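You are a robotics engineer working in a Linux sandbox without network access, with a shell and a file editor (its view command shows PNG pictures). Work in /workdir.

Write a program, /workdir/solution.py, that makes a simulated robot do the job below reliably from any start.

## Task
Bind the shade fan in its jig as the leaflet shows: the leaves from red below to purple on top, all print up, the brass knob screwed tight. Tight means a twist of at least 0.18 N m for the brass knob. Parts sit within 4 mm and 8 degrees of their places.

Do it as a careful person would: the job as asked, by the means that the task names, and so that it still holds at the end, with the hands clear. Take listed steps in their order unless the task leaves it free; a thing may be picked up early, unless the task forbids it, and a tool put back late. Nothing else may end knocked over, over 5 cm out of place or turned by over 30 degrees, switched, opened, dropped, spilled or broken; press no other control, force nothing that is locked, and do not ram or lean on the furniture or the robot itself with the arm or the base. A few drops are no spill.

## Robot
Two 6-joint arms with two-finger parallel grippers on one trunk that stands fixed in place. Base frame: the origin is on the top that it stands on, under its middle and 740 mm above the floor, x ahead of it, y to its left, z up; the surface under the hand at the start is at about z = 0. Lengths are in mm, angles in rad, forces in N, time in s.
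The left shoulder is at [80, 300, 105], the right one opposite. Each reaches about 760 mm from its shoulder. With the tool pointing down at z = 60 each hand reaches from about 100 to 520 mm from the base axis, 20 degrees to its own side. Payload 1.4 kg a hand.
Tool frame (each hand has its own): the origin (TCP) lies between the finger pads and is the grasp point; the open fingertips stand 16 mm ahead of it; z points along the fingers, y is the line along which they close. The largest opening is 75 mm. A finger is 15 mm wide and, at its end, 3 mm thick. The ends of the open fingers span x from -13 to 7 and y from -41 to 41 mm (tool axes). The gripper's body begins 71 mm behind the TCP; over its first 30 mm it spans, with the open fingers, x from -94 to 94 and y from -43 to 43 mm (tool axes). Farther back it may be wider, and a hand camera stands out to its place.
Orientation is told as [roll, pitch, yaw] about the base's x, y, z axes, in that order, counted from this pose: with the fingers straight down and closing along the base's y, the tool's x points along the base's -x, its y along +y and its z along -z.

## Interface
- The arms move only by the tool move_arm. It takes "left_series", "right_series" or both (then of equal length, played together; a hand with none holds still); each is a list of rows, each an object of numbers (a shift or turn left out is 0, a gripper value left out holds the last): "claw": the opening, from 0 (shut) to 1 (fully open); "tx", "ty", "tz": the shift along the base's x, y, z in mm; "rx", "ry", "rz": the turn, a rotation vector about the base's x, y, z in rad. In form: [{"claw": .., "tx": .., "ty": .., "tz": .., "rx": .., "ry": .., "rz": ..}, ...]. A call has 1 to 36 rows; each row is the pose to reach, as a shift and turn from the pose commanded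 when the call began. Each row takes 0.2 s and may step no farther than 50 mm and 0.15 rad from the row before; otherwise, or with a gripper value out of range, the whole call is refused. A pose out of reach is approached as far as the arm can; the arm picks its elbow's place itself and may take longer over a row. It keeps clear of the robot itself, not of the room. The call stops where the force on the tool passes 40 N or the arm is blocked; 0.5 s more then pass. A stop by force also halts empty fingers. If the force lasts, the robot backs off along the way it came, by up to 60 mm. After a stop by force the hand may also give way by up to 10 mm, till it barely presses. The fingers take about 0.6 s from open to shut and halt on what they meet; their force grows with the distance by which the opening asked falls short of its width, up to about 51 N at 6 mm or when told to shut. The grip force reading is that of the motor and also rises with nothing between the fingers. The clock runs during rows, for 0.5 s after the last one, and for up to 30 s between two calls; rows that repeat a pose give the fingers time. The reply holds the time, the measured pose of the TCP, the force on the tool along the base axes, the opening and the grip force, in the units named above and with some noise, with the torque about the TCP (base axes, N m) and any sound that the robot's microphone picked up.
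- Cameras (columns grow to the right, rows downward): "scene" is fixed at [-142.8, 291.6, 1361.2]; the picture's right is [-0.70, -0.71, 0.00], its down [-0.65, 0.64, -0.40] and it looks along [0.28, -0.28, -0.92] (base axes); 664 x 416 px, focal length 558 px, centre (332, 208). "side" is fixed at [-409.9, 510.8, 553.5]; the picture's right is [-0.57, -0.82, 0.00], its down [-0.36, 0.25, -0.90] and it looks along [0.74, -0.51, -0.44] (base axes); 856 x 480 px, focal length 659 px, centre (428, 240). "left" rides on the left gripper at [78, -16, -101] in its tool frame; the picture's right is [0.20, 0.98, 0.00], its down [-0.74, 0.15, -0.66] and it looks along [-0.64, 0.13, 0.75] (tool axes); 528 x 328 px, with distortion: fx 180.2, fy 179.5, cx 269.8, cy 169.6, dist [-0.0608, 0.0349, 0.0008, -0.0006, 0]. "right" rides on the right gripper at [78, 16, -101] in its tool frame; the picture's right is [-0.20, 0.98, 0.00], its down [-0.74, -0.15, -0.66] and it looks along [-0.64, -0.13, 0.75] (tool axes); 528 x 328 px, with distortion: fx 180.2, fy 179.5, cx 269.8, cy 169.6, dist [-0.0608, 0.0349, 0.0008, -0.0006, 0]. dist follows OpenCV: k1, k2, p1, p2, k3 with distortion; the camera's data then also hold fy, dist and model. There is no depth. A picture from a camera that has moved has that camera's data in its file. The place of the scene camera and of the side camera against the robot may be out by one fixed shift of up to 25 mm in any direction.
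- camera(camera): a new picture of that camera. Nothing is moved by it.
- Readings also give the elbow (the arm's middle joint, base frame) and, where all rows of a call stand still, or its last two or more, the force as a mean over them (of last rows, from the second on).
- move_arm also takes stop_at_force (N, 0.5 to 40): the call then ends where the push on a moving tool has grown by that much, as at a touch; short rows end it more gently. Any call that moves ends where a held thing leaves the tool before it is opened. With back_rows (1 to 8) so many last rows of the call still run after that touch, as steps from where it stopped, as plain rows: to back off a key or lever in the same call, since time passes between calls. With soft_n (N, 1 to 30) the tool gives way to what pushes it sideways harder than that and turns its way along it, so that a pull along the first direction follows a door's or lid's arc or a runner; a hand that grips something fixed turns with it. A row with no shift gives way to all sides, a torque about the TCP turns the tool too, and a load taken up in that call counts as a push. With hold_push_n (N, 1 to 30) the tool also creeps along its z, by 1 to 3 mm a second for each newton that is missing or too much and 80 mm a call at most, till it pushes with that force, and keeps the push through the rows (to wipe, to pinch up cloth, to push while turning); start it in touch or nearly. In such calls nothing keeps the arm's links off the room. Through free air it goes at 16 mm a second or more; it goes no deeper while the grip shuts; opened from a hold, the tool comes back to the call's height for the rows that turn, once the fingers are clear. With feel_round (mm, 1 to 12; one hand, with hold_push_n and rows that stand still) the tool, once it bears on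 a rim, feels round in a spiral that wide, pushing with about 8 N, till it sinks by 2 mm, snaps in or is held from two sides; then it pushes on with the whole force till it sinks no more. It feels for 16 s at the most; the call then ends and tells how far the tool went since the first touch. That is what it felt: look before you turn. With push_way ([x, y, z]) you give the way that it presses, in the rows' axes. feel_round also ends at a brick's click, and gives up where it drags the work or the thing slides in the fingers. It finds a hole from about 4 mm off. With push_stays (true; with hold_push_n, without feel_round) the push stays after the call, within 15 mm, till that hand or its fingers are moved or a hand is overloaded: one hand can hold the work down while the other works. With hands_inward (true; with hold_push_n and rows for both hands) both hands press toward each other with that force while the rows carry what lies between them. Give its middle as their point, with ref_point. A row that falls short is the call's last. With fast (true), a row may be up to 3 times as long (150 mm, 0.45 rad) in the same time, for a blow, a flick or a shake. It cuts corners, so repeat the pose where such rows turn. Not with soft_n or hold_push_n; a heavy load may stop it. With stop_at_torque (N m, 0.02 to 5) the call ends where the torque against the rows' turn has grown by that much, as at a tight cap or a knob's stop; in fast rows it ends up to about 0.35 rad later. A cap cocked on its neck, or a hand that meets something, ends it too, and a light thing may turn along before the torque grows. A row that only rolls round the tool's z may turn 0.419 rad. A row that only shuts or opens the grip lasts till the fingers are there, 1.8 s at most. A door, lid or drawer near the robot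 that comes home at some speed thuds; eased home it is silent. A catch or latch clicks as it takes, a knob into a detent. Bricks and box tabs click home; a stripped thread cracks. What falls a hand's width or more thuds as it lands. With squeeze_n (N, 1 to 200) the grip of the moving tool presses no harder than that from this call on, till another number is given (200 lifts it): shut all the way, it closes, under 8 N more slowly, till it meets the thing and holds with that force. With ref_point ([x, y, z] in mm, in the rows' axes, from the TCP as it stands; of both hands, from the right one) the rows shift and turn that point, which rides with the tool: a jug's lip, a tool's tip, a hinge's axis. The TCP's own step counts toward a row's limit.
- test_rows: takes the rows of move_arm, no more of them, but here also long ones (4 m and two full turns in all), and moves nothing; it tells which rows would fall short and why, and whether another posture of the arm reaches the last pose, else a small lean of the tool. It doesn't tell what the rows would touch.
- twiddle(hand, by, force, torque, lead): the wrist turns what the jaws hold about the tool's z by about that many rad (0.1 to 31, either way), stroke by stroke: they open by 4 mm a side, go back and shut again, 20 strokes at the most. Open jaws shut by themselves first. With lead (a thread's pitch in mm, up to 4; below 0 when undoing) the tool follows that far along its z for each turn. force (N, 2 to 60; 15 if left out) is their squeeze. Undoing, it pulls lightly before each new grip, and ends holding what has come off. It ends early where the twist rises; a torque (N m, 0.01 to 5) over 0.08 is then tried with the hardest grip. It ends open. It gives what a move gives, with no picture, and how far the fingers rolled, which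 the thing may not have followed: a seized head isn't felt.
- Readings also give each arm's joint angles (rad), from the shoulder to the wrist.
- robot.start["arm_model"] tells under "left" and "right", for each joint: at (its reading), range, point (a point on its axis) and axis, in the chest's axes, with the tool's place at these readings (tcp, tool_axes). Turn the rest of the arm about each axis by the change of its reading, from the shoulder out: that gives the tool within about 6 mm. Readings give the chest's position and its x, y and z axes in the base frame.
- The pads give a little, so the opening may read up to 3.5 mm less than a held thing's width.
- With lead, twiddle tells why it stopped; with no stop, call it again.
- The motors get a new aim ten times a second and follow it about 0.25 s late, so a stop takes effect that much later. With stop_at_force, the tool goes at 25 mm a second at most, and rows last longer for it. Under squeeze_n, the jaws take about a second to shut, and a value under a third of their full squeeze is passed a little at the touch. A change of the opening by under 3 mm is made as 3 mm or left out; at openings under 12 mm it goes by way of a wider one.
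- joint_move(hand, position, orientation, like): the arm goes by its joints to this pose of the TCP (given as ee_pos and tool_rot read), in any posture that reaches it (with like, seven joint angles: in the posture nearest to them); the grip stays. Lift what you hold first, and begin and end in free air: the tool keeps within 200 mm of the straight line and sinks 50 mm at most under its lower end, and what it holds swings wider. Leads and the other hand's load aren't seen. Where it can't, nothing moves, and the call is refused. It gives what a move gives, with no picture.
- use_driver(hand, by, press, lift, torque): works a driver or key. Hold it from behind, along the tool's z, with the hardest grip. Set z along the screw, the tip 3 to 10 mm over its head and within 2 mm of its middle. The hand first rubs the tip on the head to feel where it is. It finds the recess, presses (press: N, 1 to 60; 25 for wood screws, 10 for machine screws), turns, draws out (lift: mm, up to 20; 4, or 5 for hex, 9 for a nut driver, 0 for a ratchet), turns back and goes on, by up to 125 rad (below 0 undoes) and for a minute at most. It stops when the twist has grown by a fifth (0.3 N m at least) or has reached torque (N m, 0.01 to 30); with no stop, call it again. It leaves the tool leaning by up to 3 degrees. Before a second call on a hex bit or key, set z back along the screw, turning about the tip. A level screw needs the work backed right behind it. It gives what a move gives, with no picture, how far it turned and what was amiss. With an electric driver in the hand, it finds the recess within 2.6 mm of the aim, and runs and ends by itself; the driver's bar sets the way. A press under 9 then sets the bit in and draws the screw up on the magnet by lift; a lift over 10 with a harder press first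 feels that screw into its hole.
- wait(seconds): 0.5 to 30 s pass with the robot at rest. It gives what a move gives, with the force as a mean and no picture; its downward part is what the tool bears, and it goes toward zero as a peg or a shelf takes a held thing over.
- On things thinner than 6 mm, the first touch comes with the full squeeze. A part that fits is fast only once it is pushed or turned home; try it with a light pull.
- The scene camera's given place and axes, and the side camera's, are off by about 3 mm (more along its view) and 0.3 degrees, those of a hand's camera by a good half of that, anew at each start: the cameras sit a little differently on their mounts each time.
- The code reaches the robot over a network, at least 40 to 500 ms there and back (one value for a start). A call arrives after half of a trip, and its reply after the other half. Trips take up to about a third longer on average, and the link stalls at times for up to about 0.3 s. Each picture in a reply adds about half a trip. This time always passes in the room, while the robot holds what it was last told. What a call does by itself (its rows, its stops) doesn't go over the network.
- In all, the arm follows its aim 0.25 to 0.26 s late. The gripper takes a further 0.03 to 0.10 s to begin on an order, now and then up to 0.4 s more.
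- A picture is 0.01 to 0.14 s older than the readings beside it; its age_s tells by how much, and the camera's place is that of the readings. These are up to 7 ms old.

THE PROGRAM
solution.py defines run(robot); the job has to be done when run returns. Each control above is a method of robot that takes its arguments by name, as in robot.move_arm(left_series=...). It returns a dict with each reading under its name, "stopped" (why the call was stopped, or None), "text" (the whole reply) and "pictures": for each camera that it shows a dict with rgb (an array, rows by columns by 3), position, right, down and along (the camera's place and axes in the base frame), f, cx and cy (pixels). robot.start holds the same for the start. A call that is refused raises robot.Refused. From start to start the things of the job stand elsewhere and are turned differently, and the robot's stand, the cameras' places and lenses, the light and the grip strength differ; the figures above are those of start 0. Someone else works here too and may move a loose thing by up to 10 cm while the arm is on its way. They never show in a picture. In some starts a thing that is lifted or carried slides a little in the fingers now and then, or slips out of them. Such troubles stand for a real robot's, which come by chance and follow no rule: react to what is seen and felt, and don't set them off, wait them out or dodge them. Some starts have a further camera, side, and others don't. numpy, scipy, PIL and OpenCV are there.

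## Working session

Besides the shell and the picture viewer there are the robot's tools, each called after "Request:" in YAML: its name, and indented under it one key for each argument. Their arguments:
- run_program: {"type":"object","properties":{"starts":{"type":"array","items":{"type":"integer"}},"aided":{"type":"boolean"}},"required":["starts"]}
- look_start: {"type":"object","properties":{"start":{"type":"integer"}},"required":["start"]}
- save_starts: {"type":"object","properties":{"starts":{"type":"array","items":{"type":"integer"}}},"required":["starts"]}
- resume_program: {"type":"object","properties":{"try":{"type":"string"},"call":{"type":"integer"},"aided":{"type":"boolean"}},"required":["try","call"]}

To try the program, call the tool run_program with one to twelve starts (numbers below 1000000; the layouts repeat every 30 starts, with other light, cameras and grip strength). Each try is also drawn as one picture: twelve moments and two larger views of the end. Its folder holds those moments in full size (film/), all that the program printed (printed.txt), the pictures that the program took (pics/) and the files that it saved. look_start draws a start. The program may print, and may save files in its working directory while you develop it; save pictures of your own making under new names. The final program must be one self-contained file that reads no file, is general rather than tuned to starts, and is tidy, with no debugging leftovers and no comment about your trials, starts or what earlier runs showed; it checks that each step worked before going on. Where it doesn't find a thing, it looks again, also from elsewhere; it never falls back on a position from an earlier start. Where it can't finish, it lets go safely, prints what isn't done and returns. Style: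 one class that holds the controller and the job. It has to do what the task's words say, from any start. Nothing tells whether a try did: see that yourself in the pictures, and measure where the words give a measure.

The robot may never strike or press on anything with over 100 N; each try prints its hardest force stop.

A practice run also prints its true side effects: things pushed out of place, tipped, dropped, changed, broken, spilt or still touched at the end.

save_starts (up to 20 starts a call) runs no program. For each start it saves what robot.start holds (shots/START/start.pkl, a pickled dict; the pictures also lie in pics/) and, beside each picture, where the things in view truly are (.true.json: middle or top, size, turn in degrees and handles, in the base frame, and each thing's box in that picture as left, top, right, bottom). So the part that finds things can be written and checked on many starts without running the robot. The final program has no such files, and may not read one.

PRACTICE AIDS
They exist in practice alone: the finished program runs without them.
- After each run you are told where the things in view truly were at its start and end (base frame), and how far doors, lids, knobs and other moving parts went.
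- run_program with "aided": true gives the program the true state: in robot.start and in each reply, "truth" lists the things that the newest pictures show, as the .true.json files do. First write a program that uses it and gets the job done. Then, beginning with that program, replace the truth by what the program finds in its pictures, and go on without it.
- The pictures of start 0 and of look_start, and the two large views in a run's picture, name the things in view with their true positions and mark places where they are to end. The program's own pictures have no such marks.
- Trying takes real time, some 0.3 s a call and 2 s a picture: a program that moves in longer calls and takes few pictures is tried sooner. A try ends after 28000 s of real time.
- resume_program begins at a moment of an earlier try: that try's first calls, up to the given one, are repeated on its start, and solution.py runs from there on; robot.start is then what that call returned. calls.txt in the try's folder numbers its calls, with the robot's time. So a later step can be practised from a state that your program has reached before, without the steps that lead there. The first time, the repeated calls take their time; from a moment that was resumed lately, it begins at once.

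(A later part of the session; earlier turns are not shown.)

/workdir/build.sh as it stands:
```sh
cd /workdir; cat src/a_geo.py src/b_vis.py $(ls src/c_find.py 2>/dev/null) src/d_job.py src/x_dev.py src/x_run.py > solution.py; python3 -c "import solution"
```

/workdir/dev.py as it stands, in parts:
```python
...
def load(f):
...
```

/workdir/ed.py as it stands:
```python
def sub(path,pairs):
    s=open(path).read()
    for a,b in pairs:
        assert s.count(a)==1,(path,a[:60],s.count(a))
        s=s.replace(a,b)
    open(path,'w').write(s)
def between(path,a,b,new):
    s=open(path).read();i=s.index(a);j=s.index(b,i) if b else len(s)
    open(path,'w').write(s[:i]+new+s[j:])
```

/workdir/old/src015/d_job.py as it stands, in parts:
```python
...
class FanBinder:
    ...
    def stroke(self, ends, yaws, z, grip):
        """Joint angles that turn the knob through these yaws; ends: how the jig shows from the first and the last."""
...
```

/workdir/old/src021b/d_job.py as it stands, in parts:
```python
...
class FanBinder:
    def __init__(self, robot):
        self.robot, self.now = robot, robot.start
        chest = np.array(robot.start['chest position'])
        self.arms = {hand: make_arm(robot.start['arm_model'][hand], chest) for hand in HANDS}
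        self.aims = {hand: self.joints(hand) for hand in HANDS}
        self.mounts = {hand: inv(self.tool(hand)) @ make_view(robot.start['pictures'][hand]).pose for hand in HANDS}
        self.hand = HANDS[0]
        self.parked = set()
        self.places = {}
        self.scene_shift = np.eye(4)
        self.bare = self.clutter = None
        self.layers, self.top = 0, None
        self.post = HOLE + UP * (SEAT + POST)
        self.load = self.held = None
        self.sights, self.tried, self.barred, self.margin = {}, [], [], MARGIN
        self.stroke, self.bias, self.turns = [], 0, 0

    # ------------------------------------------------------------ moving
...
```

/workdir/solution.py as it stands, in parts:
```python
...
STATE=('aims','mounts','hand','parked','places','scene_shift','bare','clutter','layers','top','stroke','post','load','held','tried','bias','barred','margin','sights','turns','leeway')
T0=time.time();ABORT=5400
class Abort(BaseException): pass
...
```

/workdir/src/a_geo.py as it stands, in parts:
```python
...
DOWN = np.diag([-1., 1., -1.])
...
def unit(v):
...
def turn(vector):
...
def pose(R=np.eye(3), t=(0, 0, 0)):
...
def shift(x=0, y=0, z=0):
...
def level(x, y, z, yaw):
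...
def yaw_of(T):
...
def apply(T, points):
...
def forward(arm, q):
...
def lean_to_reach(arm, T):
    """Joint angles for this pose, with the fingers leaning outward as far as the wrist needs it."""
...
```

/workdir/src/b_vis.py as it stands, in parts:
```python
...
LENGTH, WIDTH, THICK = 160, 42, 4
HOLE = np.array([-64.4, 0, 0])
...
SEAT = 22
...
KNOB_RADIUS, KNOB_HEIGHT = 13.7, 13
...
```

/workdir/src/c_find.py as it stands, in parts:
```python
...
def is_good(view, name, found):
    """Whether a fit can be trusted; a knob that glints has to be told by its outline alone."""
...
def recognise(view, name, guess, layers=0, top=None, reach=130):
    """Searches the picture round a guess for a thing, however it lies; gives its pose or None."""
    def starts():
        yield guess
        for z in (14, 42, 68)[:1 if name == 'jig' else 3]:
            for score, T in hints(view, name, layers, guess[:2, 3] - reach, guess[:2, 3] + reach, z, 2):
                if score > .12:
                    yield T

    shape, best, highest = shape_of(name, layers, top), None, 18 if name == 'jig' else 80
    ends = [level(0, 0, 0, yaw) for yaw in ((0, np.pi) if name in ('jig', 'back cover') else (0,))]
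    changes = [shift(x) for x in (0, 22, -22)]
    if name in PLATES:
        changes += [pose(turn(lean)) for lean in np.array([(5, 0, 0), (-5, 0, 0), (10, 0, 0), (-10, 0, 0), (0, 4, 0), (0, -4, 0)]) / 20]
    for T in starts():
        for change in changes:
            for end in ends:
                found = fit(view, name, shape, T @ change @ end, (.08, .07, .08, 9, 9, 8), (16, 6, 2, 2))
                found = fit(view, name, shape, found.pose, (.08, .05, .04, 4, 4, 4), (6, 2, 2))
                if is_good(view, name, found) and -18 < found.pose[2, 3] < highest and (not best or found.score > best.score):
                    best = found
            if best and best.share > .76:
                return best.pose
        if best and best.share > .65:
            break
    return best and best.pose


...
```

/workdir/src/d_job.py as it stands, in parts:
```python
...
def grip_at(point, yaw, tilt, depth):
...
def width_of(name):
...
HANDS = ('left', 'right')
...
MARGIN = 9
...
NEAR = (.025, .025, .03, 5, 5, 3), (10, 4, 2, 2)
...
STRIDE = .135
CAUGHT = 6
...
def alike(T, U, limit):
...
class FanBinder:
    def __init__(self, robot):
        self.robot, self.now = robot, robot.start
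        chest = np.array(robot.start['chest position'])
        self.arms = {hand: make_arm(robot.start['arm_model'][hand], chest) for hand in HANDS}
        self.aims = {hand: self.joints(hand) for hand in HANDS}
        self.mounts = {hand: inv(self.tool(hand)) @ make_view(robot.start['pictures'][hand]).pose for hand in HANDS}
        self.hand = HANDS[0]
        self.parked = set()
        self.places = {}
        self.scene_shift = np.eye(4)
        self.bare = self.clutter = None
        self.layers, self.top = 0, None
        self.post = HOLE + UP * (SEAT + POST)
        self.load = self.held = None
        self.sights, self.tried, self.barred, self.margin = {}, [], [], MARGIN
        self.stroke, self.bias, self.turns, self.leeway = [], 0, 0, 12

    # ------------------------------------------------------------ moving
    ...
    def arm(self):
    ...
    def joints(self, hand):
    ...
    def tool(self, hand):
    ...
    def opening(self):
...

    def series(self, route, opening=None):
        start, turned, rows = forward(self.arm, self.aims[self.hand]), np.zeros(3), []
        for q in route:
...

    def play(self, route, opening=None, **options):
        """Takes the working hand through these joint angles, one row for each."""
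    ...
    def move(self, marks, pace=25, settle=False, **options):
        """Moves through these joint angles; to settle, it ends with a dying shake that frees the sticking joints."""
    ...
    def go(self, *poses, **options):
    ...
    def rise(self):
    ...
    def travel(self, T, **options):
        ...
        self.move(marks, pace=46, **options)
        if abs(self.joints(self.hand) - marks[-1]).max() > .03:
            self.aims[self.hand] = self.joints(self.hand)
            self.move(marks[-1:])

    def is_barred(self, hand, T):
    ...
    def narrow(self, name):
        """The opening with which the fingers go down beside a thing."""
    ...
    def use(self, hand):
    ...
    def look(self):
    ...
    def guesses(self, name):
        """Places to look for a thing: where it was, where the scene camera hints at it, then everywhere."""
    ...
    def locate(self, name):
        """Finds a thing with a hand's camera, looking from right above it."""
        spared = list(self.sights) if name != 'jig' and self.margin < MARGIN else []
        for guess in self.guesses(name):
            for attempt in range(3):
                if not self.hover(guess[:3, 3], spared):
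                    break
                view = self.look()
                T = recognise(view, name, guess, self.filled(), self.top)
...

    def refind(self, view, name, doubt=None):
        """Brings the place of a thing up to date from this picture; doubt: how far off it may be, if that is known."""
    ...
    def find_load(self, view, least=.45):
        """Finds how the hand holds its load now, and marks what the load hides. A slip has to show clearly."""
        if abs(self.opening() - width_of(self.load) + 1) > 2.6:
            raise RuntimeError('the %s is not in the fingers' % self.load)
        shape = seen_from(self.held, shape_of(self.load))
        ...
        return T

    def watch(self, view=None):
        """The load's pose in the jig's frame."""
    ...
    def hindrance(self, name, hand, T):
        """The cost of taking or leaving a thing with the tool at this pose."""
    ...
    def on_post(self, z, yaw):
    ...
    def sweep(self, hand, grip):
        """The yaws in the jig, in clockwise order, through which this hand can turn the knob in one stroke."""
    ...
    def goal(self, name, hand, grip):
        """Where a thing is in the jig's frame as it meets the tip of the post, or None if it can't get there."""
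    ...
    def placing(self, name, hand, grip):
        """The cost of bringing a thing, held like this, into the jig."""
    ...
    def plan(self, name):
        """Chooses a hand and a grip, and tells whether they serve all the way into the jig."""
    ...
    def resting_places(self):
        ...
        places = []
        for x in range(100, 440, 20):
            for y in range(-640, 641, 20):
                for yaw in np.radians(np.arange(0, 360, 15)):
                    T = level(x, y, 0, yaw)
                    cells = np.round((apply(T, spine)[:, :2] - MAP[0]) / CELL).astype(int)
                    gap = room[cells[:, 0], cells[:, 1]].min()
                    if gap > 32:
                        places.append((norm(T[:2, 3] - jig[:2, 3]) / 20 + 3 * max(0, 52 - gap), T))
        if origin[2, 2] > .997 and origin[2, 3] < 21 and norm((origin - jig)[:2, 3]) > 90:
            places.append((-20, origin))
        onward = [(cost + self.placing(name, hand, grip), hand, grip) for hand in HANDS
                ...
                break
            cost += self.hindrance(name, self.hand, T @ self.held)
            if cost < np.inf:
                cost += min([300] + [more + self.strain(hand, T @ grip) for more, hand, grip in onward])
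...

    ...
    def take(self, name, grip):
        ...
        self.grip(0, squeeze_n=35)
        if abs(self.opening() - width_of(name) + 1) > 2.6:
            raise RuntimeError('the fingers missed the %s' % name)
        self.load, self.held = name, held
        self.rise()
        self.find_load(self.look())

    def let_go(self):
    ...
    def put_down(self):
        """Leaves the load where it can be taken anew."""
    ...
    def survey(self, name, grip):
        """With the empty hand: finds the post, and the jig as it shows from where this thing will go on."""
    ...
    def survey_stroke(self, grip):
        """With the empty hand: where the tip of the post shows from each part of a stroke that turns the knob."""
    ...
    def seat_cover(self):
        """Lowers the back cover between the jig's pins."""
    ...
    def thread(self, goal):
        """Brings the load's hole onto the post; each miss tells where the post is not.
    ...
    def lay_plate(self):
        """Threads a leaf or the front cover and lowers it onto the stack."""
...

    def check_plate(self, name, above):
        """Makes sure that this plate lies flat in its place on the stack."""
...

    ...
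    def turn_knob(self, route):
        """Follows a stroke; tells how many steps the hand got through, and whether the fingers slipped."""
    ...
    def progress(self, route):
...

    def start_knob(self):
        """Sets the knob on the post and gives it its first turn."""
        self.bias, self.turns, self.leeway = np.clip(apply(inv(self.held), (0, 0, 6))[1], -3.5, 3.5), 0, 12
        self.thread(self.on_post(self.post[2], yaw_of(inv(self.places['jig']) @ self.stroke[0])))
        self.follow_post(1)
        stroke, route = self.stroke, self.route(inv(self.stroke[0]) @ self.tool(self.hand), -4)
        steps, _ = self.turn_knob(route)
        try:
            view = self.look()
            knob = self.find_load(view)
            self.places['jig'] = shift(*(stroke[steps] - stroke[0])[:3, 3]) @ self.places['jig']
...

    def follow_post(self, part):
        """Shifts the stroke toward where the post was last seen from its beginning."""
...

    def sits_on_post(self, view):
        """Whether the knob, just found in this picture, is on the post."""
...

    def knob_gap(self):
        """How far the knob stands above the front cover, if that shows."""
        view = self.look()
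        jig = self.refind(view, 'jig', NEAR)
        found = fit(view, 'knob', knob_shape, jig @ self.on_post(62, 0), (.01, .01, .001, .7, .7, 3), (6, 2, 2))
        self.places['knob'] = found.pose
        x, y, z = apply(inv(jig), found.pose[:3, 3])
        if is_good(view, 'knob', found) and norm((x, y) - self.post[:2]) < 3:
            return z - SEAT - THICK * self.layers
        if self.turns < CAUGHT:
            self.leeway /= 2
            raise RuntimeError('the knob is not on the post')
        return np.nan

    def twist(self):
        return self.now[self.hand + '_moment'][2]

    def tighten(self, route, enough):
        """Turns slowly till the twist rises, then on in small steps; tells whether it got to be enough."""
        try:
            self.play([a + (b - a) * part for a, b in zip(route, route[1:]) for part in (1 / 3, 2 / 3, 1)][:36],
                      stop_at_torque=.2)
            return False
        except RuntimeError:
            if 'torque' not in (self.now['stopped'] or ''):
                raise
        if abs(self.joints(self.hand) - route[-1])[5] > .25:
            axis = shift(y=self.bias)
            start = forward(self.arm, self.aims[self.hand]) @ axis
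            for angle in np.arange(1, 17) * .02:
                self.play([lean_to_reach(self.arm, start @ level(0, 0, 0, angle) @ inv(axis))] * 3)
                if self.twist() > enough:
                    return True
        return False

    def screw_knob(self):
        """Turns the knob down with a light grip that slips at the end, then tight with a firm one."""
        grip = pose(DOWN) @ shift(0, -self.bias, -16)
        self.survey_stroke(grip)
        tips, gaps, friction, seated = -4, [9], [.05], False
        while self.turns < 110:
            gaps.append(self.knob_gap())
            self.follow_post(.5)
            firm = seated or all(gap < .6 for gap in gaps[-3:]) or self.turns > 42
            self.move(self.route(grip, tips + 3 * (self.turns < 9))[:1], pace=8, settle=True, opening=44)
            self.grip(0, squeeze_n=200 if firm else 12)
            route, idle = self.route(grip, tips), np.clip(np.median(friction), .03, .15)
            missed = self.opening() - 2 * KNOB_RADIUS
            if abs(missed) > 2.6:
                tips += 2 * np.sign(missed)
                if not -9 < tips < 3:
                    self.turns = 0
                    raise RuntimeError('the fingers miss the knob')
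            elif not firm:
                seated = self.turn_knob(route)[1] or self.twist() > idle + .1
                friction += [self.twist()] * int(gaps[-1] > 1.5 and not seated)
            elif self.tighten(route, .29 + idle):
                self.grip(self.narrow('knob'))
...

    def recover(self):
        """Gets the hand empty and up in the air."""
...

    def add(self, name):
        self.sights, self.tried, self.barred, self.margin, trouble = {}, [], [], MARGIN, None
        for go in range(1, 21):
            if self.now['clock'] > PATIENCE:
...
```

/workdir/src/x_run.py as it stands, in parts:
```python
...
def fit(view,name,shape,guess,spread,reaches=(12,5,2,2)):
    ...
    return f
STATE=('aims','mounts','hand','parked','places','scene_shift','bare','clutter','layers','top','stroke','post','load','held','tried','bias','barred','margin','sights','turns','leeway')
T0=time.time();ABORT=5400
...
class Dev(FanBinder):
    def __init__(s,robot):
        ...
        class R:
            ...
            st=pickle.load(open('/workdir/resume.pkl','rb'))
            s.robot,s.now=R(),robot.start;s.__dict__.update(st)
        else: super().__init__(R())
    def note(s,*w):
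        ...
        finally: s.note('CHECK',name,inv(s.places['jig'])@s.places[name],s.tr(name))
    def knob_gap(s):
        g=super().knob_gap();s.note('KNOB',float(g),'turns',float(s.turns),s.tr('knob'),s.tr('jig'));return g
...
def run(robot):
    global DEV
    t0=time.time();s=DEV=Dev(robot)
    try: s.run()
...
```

```bash
cd /workdir && python3 - <<'E'
from ed import *
p='src/d_job.py'
sub(p,[
("""        self.sights, self.tried, self.barred, self.margin = {}, [], [], MARGIN
        self.stroke, self.bias, self.turns, self.leeway = [], 0, 0, 12
""","""        self.sights, self.tried, self.rests, self.barred, self.margin = {}, [], [], [], MARGIN
        self.stroke, self.bias, self.turns = [], 0, 0
"""),
("""        if abs(self.joints(self.hand) - marks[-1]).max() > .03:
            self.aims[self.hand] = self.joints(self.hand)
            self.move(marks[-1:])
""","""        off = self.joints(self.hand) - marks[-1]
        if abs(off).max() > .03:
            self.aims[self.hand] += off
            self.move(marks[-1:])
            stuck = abs(self.joints(self.hand) - marks[-1] - off) < .4 * abs(off)
            self.aims[self.hand] -= off * stuck
"""),
("""        for guess in self.guesses(name):
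            for attempt in range(3):
""","""        for guess in self.guesses(name):
            if name == 'jig' and self.layers:
                guess = pose(self.places[name][:3, :3], guess[:3, 3])
            for attempt in range(3):
"""),
("""        for x in range(100, 440, 20):
            for y in range(-640, 641, 20):
                for yaw""","""        for x in range(100, 440, 20):
            for y in range(-640, 641, 20):
                apart = min(norm(((x, y) - arm.base) * (1, .7)) for arm in self.arms.values())
                cost = norm((x, y) - jig[:2, 3]) / 20 + 2 * max(0, 150 - apart)
                for yaw"""),
("places.append((norm(T[:2, 3] - jig[:2, 3]) / 20 + 3 * max(0, 52 - gap), T))","places.append((cost + 3 * max(0, 52 - gap), T))"),
("places.append((-20, origin))","places.append((-50, origin))"),
("""            cost += self.hindrance(name, self.hand, T @ self.held)
""","""            cost += self.hindrance(name, self.hand, T @ self.held) + 30 * sum(alike(T, U, 45) for U in self.rests)
"""),
("""        self.load, self.held = name, held
        self.rise()
        self.find_load(self.look())
""","""        self.load, self.held = name, held
"""),
("""    def check_plate(self, name, above):""",'''    def ease_plate(self):
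        """Moves a plate that is on the post off the pin that holds it up, and down onto the stack."""
        way = np.clip(40 * self.watch()[:2, 2], -2.5, 2.5)
        self.go(self.places['jig'] @ shift(*way, SEAT + THICK * self.layers) @ self.held, pace=2, settle=True)

    def check_plate(self, name, above):'''),
("""        self.sights, self.tried, self.barred, self.margin, trouble = {}, [], [], MARGIN, None
""","""        self.sights, self.tried, self.rests, self.barred, self.margin = {}, [], [], [], MARGIN
        trouble = None
"""),
])
between(p,"    def start_knob(self):","    def follow_post",'''    def start_knob(self):
        """Sets the knob on the post and gives it its first turn."""
        self.bias, self.turns = np.clip(apply(inv(self.held), (0, 0, 6))[1], -3.5, 3.5), 0
        self.thread(self.on_post(self.post[2], yaw_of(inv(self.places['jig']) @ self.stroke[0])))
        self.follow_post(1)
        self.turn_knob(self.route(inv(self.stroke[0]) @ self.tool(self.hand), -4))
        self.places['knob'] = self.tool(self.hand) @ inv(self.held)
        self.let_go()

''')
between(p,"    def sits_on_post(self, view):","    def twist(self):",'''    def knob_gap(self):
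        """How far the knob stands above the front cover, if it shows on the post."""
        view = self.look()
        jig = self.refind(view, 'jig', NEAR)
        found = fit(view, 'knob', knob_shape, jig @ self.on_post(62, 0), (.01, .01, .001, .7, .7, 3), (6, 2, 2))
        self.places['knob'] = found.pose
        x, y, z = apply(inv(jig), found.pose[:3, 3])
        if is_good(view, 'knob', found) and norm((x, y) - self.post[:2]) < 4:
            return z - SEAT - THICK * self.layers
        return np.nan

''')
between(p,"    def tighten(self, route, enough):","    def recover(self):",'''    def tighten(self, route, enough):
        """Turns slowly till the twist rises, then on in small steps; tells whether it got to be enough."""
        try:
            self.play([a + (b - a) * part for a, b in zip(route, route[1:]) for part in (1 / 3, 2 / 3, 1)][:36],
                      stop_at_torque=.2)
            return False
        except RuntimeError:
            if 'torque' not in (self.now['stopped'] or ''):
                raise
        if abs(self.joints(self.hand) - route[-1])[5] > .25:
            axis = shift(y=self.bias)
            start = forward(self.arm, self.aims[self.hand]) @ axis
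            for angle in np.arange(1, 17) * .02:
                self.play([lean_to_reach(self.arm, start @ level(0, 0, 0, angle) @ inv(axis))] * 3)
                if self.twist() > enough and self.holds('knob'):
                    return True
        return False

    def screw_knob(self, seen_on_post):
        """Turns the knob down with a light grip that slips at the end, then tight with a firm one."""
        grip = pose(DOWN) @ shift(0, -self.bias, -16)
        self.survey_stroke(grip)
        gaps, friction, seated = [9], [.05], False
        while self.turns < 110:
            gaps.append(self.knob_gap())
            if np.isnan(gaps[-1]) and self.turns < CAUGHT and not seen_on_post:
                raise RuntimeError('the knob is not on the post')
            self.follow_post(.5)
            firm = seated or all(gap < .6 for gap in gaps[-3:]) or self.turns > 42
            self.move(self.route(grip, self.tips + 3 * (self.turns < 9))[:1], pace=8, settle=True, opening=44)
            self.grip(0, squeeze_n=200 if firm else 12)
            route, idle = self.route(grip, self.tips), np.clip(np.median(friction), .03, .15)
            if self.holds('knob') and not firm:
                seated = self.turn_knob(route)[1] or self.twist() > idle + .1
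                friction += [self.twist()] * int(gaps[-1] > 1.5 and not seated)
            elif self.holds('knob') and self.tighten(route, .29 + idle):
                self.grip(self.narrow('knob'))
                self.go(shift(z=12) @ forward(self.arm, self.aims[self.hand]))
                if self.knob_gap() > 3 and self.turns < 28:
                    raise RuntimeError('the knob jams above the cover')
                return
            steps = self.progress(route)
            self.turns += STRIDE * steps
            if not self.holds('knob'):
                self.tips += 2 * np.sign(self.opening() - 2 * KNOB_RADIUS)
                if not -9 < self.tips < 3:
                    self.turns, self.tips = 0, -4
                    raise RuntimeError('the fingers miss the knob')
            self.grip(self.narrow('knob'))
            self.move(self.route(grip, 4)[steps::-1])
        raise LookupError('the knob does not get tight')

    # ------------------------------------------------------------ the whole job

    def sits_on_post(self, view, name):
        """Whether a thing, just found in this picture, is on the post; its distance from the camera is told poorly."""
        hole = apply(self.places[name], HOLE * (name != 'knob'))
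        if name == 'back cover' or norm(hole - apply(self.places['jig'], self.post)) > 70:
            return False
        eye, hole = apply(inv(self.refind(view, 'jig')), [view.pose[:3, 3], hole])
        seats = [(*self.post[:2], SEAT + THICK * self.layers + z) for z in range(9)]
        miss = norm(np.cross(seats - eye, unit(hole - eye)), axis=1).min()
        return miss < 6 and (name == 'knob' or hole[2] < self.post[2] - 7)

    def fit_in(self, name):
        """One go at a thing; tells whether it is in, or has only been put down within better reach."""
        threaded = self.turns >= CAUGHT or self.sits_on_post(self.locate(name), name)
        if threaded and name == 'knob':
            self.use(max(HANDS, key=lambda hand: len(self.sweep(hand, grip_at((0, 0, 0), 0, 0, 16)))))
            self.screw_knob(True)
            return True
        self.sights = {hand: T for hand, T in self.sights.items() if norm((T - self.places[name])[:3, 3]) < 45}
        self.sights.setdefault(self.hand, self.places[name])
        grip, direct = self.plan(name)
        self.rests += [self.places[name]] * (1 if direct else 3)
        if direct:
            self.survey(name, grip)
        self.take(name, grip)
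        if threaded and direct:
            self.ease_plate()
        else:
            self.rise()
            self.find_load(self.look())
            if not direct or self.placing(name, self.hand, self.held) == np.inf:
                self.put_down()
                return False
            if name == 'knob':
                self.start_knob()
                self.screw_knob(False)
                return True
            self.seat_cover() if name == 'back cover' else self.lay_plate()
        self.places[name] = self.places['jig'] @ shift(z=SEAT + THICK * self.layers)
        self.let_go()
        self.check_plate(name, self.goal(name, self.hand, grip) @ grip)
        del self.places[name]
        self.layers += 1
        return True

''')
sub(p,[
("self.stroke, self.bias, self.turns = [], 0, 0\n","self.stroke, self.bias, self.turns, self.tips = [], 0, 0, -4\n"),
("""    def series(self, route, opening=None):""",'''    def holds(self, name):
        return abs(self.opening() - width_of(name) + .7) < 2.6

    def series(self, route, opening=None):'''),
("        if abs(self.opening() - width_of(self.load) + 1) > 2.6:\n","        if not self.holds(self.load):\n"),
("        if abs(self.opening() - width_of(name) + 1) > 2.6:\n","        if not self.holds(name):\n"),
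])
sub('src/c_find.py',[
("""            for end in ends:
                found = fit(view, name, shape, T @ change @ end, (.08, .07, .08, 9, 9, 8), (16, 6, 2, 2))
""","""            for start in (T @ change @ end for end in ends):
                if name == 'jig' and layers and start[:3, 0] @ guess[:3, 0] < 0:
                    continue
                found = fit(view, name, shape, start, (.08, .07, .08, 9, 9, 8), (16, 6, 2, 2))
"""),
('''gives its pose or None."""''','''gives its pose or None.

    A jig that holds plates is taken to point the same way as the guess."""'''),
])
sub('src/x_run.py',[("'turns','leeway')","'turns','tips','rests')"),
("    def knob_gap(s):","    def ease_plate(s):\n        s.events.append('ease');super().ease_plate();s.note('EASED')\n    def knob_gap(s):"),
("s.robot,s.now=R(),robot.start;s.__dict__.update(st)","s.robot,s.now=R(),robot.start;s.tips=-4;s.rests=[];s.__dict__.update(st)")])
E
sh build.sh; grep -h "TOOK" runs/02[15]*/log.txt | python3 -c "
import sys,re,collections
D=collections.defaultdict(list)
for l in sys.stdin:
    m=re.search(r'TOOK (\D+) ([\d.]+)',l);n=m[1];D[n if n in('knob','back cover') else 'plate'].append(float(m[2]))
for k,v in D.items(): print(k,min(v),sorted(v)[len(v)//2],max(v))
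"
```

```text
back cover 4.1 4.4 4.8
plate 40.9 41.1 41.5
knob 26.3 26.7 27.4
```

```bash
cd /workdir && python3 - <<'E'
from ed import *
p='src/d_job.py'
between(p,"    def tighten(self, route, enough):","    def screw_knob(",'''    def strive(self, route, **options):
        """Plays these rows with the knob in hand; tells whether its twist or a slip has ended them."""
        try:
            self.play(route, **options)
        except RuntimeError:
            reason = re.search('torque|left the tool', self.now['stopped'] or '')
            if not reason:
                raise
            return reason.group()
        return None

    def tighten(self, route, enough):
        """Turns slowly till the twist rises, then on in small steps; tells whether it got to be enough."""
        slowly = [a + (b - a) * part for a, b in zip(route, route[1:]) for part in (1 / 3, 2 / 3, 1)][:36]
        if self.strive(slowly, stop_at_torque=.2) == 'torque' and abs(self.joints(self.hand) - route[-1])[5] > .25:
            axis = shift(y=self.bias)
            start = forward(self.arm, self.aims[self.hand]) @ axis
            for angle in np.arange(1, 17) * .02:
                q = lean_to_reach(self.arm, start @ level(0, 0, 0, angle) @ inv(axis))
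                if self.strive([q] * 3) or not self.holds('knob'):
                    break
                if self.twist() > enough:
                    return True
        return False

''')
E
sh build.sh; python3 - <<'E'
import pickle
for r in ('025_start19','025_start3','025_start20'):
    s=pickle.load(open(f'/workdir/runs/{r}/states.pkl','rb'))
    print(r,[(k,v['layers']) for k,v in s.items()])
s=pickle.load(open('/workdir/runs/025_start19/states.pkl','rb'))
pickle.dump(s[156],open('/workdir/resume.pkl','wb'))
E
sed -n '150,160p' runs/025_start19/calls.txt; grep -c . runs/025_start19/calls.txt; grep -n "^156 \|^157 " runs/025_start19/log.txt | cut -c1-100
```

```text
025_start19 [(6, 0), (43, 1), (66, 1), (108, 1), (156, 1), (182, 1), (209, 1), (258, 1), (307, 1), (350, 2), (391, 3), (416, 3), (454, 4), (496, 5), (540, 6), (579, 7), (618, 8), (658, 9)]
025_start3 [(7, 0), (30, 0), (71, 1), (109, 2), (146, 3), (183, 4), (222, 5), (261, 6), (298, 7), (335, 8), (371, 9), (450, 9), (756, 9)]
025_start20 [(6, 0), (41, 1), (65, 1), (116, 2), (167, 3), (204, 4), (229, 4), (274, 5), (301, 5), (340, 5), (375, 5), (407, 5), (484, 5), (513, 5), (536, 5), (562, 5), (588, 5), (621, 5), (655, 5), (685, 5), (712, 5), (750, 5), (773, 5), (814, 6), (851, 7), (890, 8), (915, 8), (974, 9)]
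150 245.8 s camera
151 247.0 s move_arm
152 248.0 s move_arm
153 249.0 s move_arm
154 249.1 s test_rows
155 250.1 s move_arm
156 250.2 s camera
157 250.6 s test_rows
158 254.6 s move_arm
159 254.7 s camera
160 255.8 s test_rows
866
490:156 250       fit jig [ 208.6 -164.8    0.9   -0.5   -1.2 -172.2] d [ 0.6 -0.2  0.5  0.2 -0.  -0
491:156 250       fit jig [ 208.6 -164.8    0.8   -0.5   -1.3 -172.2] d [ 0. -0. -0. -0. -0. -0.] 25
492:156 250       fit jig [ 208.4 -164.8    1.2    1.3    1.5    7.7] d [-0.8  0.2  0.9  0.7  0.3 -0
493:156 250       fit jig [ 208.4 -164.8    1.2    1.3    1.5    7.7] d [-0.  0.  0.  0.  0. -0.] 15
494:156 250 LOCATED jig right [ 208.6 -164.8    0.8   -0.5   -1.3 -172.2] TRUE [211.0, -166.0, 32.0]
495:156 250 BEGIN red
```

```bash
cd /workdir && sed -i 's/ABORT=5400/ABORT=200/' solution.py
```

```text
(no output)
```

Request:
resume_program:
  try: "025_start19"
  call: 155
  aided: true

```text
start 19: the program ran to its end; ended at 250 s after 0 calls; force stops 0; side effects: none; picture: runs/026_start19/film.png
truly, at the start (base frame, mm): binding jig middle [211.0, -166.0, 32.0], turned -173.0 degrees; back cover middle [421.0, -166.0, 36.0], turned 101.0 degrees; red shade leaf middle [354.0, 87.0, 16.0], turned -99.0 degrees; orange shade leaf middle [352.0, -362.0, 16.0], turned -83.0 degrees; yellow shade leaf middle [204.0, -377.0, 16.0], turned -82.0 degrees; green shade leaf middle [281.0, 97.0, 16.0], turned -97.0 degrees; teal shade leaf middle [134.0, 117.0, 16.0], turned -96.0 degrees; blue shade leaf middle [278.0, -369.0, 16.0], turned -87.0 degrees; purple shade leaf middle [425.0, -355.0, 16.0], turned -85.0 degrees; front cover middle [207.0, 107.0, 16.0], turned -100.0 degrees; brass knob middle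 [222.0, -46.0, 7.0], turned -151.0 degrees; leaf rest middle [315.0, -366.0, 7.0], turned -84.0 degrees; cover rest middle [434.0, -166.0, 7.0], turned -82.0 degrees; tape cuttings box middle [575.0, 335.0, 35.0], turned -90.0 degrees; leaflet middle [586.0, -98.0, 133.0], turned -91.0 degrees; leaf rest middle [244.0, 102.0, 7.0], turned -98.0 degrees
truly, at the end (base frame, mm): binding jig middle [211.0, -166.0, 32.0], turned -173.0 degrees; back cover middle [209.0, -166.0, 50.0], turned -173.0 degrees; red shade leaf middle [209.0, -166.0, 34.0], turned -173.0 degrees; orange shade leaf middle [352.0, -362.0, 16.0], turned -83.0 degrees; yellow shade leaf middle [204.0, -377.0, 16.0], turned -82.0 degrees; green shade leaf middle [281.0, 97.0, 16.0], turned -97.0 degrees; teal shade leaf middle [134.0, 117.0, 16.0], turned -96.0 degrees; blue shade leaf middle [278.0, -369.0, 16.0], turned -87.0 degrees; purple shade leaf middle [425.0, -355.0, 16.0], turned -85.0 degrees; front cover middle [207.0, 107.0, 16.0], turned -100.0 degrees; brass knob middle [222.0, -46.0, 7.0], turned -151.0 degrees; leaf rest middle [315.0, -366.0, 7.0], turned -84.0 degrees; cover rest middle [434.0, -166.0, 7.0], turned -82.0 degrees; leaf rest middle [244.0, 102.0, 7.0], turned -98.0 degrees; leaflet middle [586.0, -98.0, 133.0], turned -91.0 degrees
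ABORTED
layers 1 wall 0 cpu 1 [] 0
```

```bash
cd /workdir && python3 - <<'E'
from ed import *
sub('src/x_run.py',[("    global DEV\n    t0=time.time()","    global DEV,T0\n    t0=T0=time.time()")])
E
sh build.sh; sed -i 's/ABORT=5400/ABORT=200/' solution.py
```

```text
(no output)
```

Request:
resume_program:
  try: "025_start19"
  call: 155
  aided: true

```text
start 19: the program ran to its end; ended at 375 s after 108 calls; force stops 0; side effects: none; picture: runs/027_start19/film.png
truly, at the start (base frame, mm): binding jig middle [211.0, -166.0, 32.0], turned -173.0 degrees; back cover middle [421.0, -166.0, 36.0], turned 101.0 degrees; red shade leaf middle [354.0, 87.0, 16.0], turned -99.0 degrees; orange shade leaf middle [352.0, -362.0, 16.0], turned -83.0 degrees; yellow shade leaf middle [204.0, -377.0, 16.0], turned -82.0 degrees; green shade leaf middle [281.0, 97.0, 16.0], turned -97.0 degrees; teal shade leaf middle [134.0, 117.0, 16.0], turned -96.0 degrees; blue shade leaf middle [278.0, -369.0, 16.0], turned -87.0 degrees; purple shade leaf middle [425.0, -355.0, 16.0], turned -85.0 degrees; front cover middle [207.0, 107.0, 16.0], turned -100.0 degrees; brass knob middle [222.0, -46.0, 7.0], turned -151.0 degrees; leaf rest middle [315.0, -366.0, 7.0], turned -84.0 degrees; cover rest middle [434.0, -166.0, 7.0], turned -82.0 degrees; tape cuttings box middle [575.0, 335.0, 35.0], turned -90.0 degrees; leaflet middle [586.0, -98.0, 133.0], turned -91.0 degrees; leaf rest middle [244.0, 102.0, 7.0], turned -98.0 degrees
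truly, at the end (base frame, mm): binding jig middle [211.0, -166.0, 32.0], turned -173.0 degrees; back cover middle [210.0, -165.0, 44.0], turned -173.0 degrees; red shade leaf middle [211.0, -165.0, 28.0], turned -173.0 degrees; orange shade leaf middle [210.0, -165.0, 32.0], turned -173.0 degrees; yellow shade leaf middle [121.0, -542.0, 2.0], turned -165.0 degrees; green shade leaf middle [281.0, 97.0, 16.0], turned -97.0 degrees; teal shade leaf middle [134.0, 117.0, 16.0], turned -96.0 degrees; blue shade leaf middle [278.0, -369.0, 16.0], turned -87.0 degrees; purple shade leaf middle [425.0, -355.0, 16.0], turned -85.0 degrees; front cover middle [207.0, 107.0, 16.0], turned -100.0 degrees; brass knob middle [222.0, -46.0, 7.0], turned -151.0 degrees; leaf rest middle [315.0, -366.0, 7.0], turned -84.0 degrees; teal t-shirt middle [429.0, -850.0, 2.0], its own corners (two of the hem, then the upper outer ends) [[660.0, -1017.0, 2.0], [660.0, -684.0, 2.0], [314.0, -598.0, 3.0], [314.0, -1102.0, 3.0]], the middle of its top edge [226.0, -850.0, 2.0], 100% lying open
ABORTED
layers 3 wall 201 cpu 6 ['ease', 'put yellow'] 2
```

```bash
cd /workdir && d=$(ls -d runs/027*); grep -vE "  fit " $d/log.txt | cut -c1-220 | head -30
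```

```text
0 250 BEGIN red
3 252 LOCATED red right [ 206.9 -164.4   30.1   -0.5   -5.3 -171.7] TRUE [209.0, -166.0, 34.0] -173.0 tilt 4 z [26.0, 42.0]
5 252 PLAN red right [  2.   0.  11. 180.   0.  -0.] True
9 256   post [-63.7  -0.5  67. ]
18 266   DIP 7 [-1.2, -1.1, -0.3]
19 268 TOOK red 41.50 [ 1.2 -0.  -0.5  0.1  0.4 -0.1]
20 268   watch red [  1.6   0.3 -41.3] [ 2.2  0.3 30.7 -0.3 -4.4  0.5] held [   3.3   -0.2   10.6 -179.9   -0.5   -0. ] [-0.2, -0.6, 0.7] 
21 271 EASED
25 275 CHECK red [-0.8 -0.7 24.4 -0.3  0.2  0.1] TRUE [211.0, -165.0, 28.0] -173.0 tilt 0 z [26.0, 30.0]
25 275 BEGIN orange
29 279 LOCATED orange right [ 351.7 -361.6   13.7    0.3    2.   -81.9] TRUE [352.0, -362.0, 16.0] -83.0 tilt 0 z [14.0, 18.0]
31 279 PLAN orange right [  2.   0.  11. 180.   0.  -0.] True
37 286   post [-63.6  -0.6  67. ]
39 291    OFF [  4. -17.  26.  -7.   6.   6.]  ['take', 'take', 'travel']
46 299   DIP 7 [-2.1, -0.5, -0.4]
47 301 TOOK orange 41.10 [-0.6  0.   2.1 -0.4 -0.1  0. ]
53 308   watch orange [-3.9 -0.7 17. ] [-3.1 -0.8 83.1  0.4  0.9  0.4] held [  0.9  -0.1  14.1 179.6  -1.8  -0.1] [-0.5, 0.4, 0.4] 
55 311   watch orange [-1.5  0.2  4.5] [-0.7 -0.5 70.4 -0.4  1.  -0.2] held [  0.8  -0.1  14.1 179.6  -1.8  -0.1] [0.0, 0.2, 0.0] 
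57 314   watch orange [-0.6 -0.9  4.5] [ 0.2 -0.9 70.5 -0.4  0.9  0.5] held [  1.   -0.1  14.2 179.6  -1.8  -0.1] [-0.5, -0.2, -1.0] 
58 315   DIP 12.01 [-0.5, 0.5, -0.9]
59 315   watch orange [ 0.6 -0.2 -8.7] [ 1.3 -0.2 60.2  1.  -1.7  0.5] held [  0.9  -0.1  14.2 179.5  -1.9  -0.1] [-0.5, 0.5, -0.9] 
59 315   TOUCH [ 0.  -0.5] [ 0.6 -0.2 -8.7] 75.30 75.30
59 315 THREADED orange 10
64 321 CHECK orange [ 0.2 -0.6 28.3 -0.3  0.1 -0.1] TRUE [210.0, -165.0, 32.0] -173.0 tilt 0 z [30.0, 34.0]
64 321 BEGIN yellow
68 327 LOCATED yellow right [ 205.7 -375.1   13.8    1.2    1.4  -81.7] TRUE [204.0, -377.0, 16.0] -82.0 tilt 0 z [14.0, 18.0]
69 327    short right row 18, 21 (row 18: the arm would meet the robot's body; short by 44.0 mm and 0.0 rad; another posture of the arm reaches the last pose)
70 327 PLAN yellow right [-20.   0.  11. 180.   0. 180.] False
78 336   DIP 7 [-0.4, -0.4, 0.0]
79 338 TOOK yellow 41.10 [ 0.7 -0.   1.2  0.4  0.2  0.2]
```

```bash
cd /workdir && sh build.sh; grep -n "ABORT=" solution.py
```

```text
1549:T0=time.time();ABORT=5400
```

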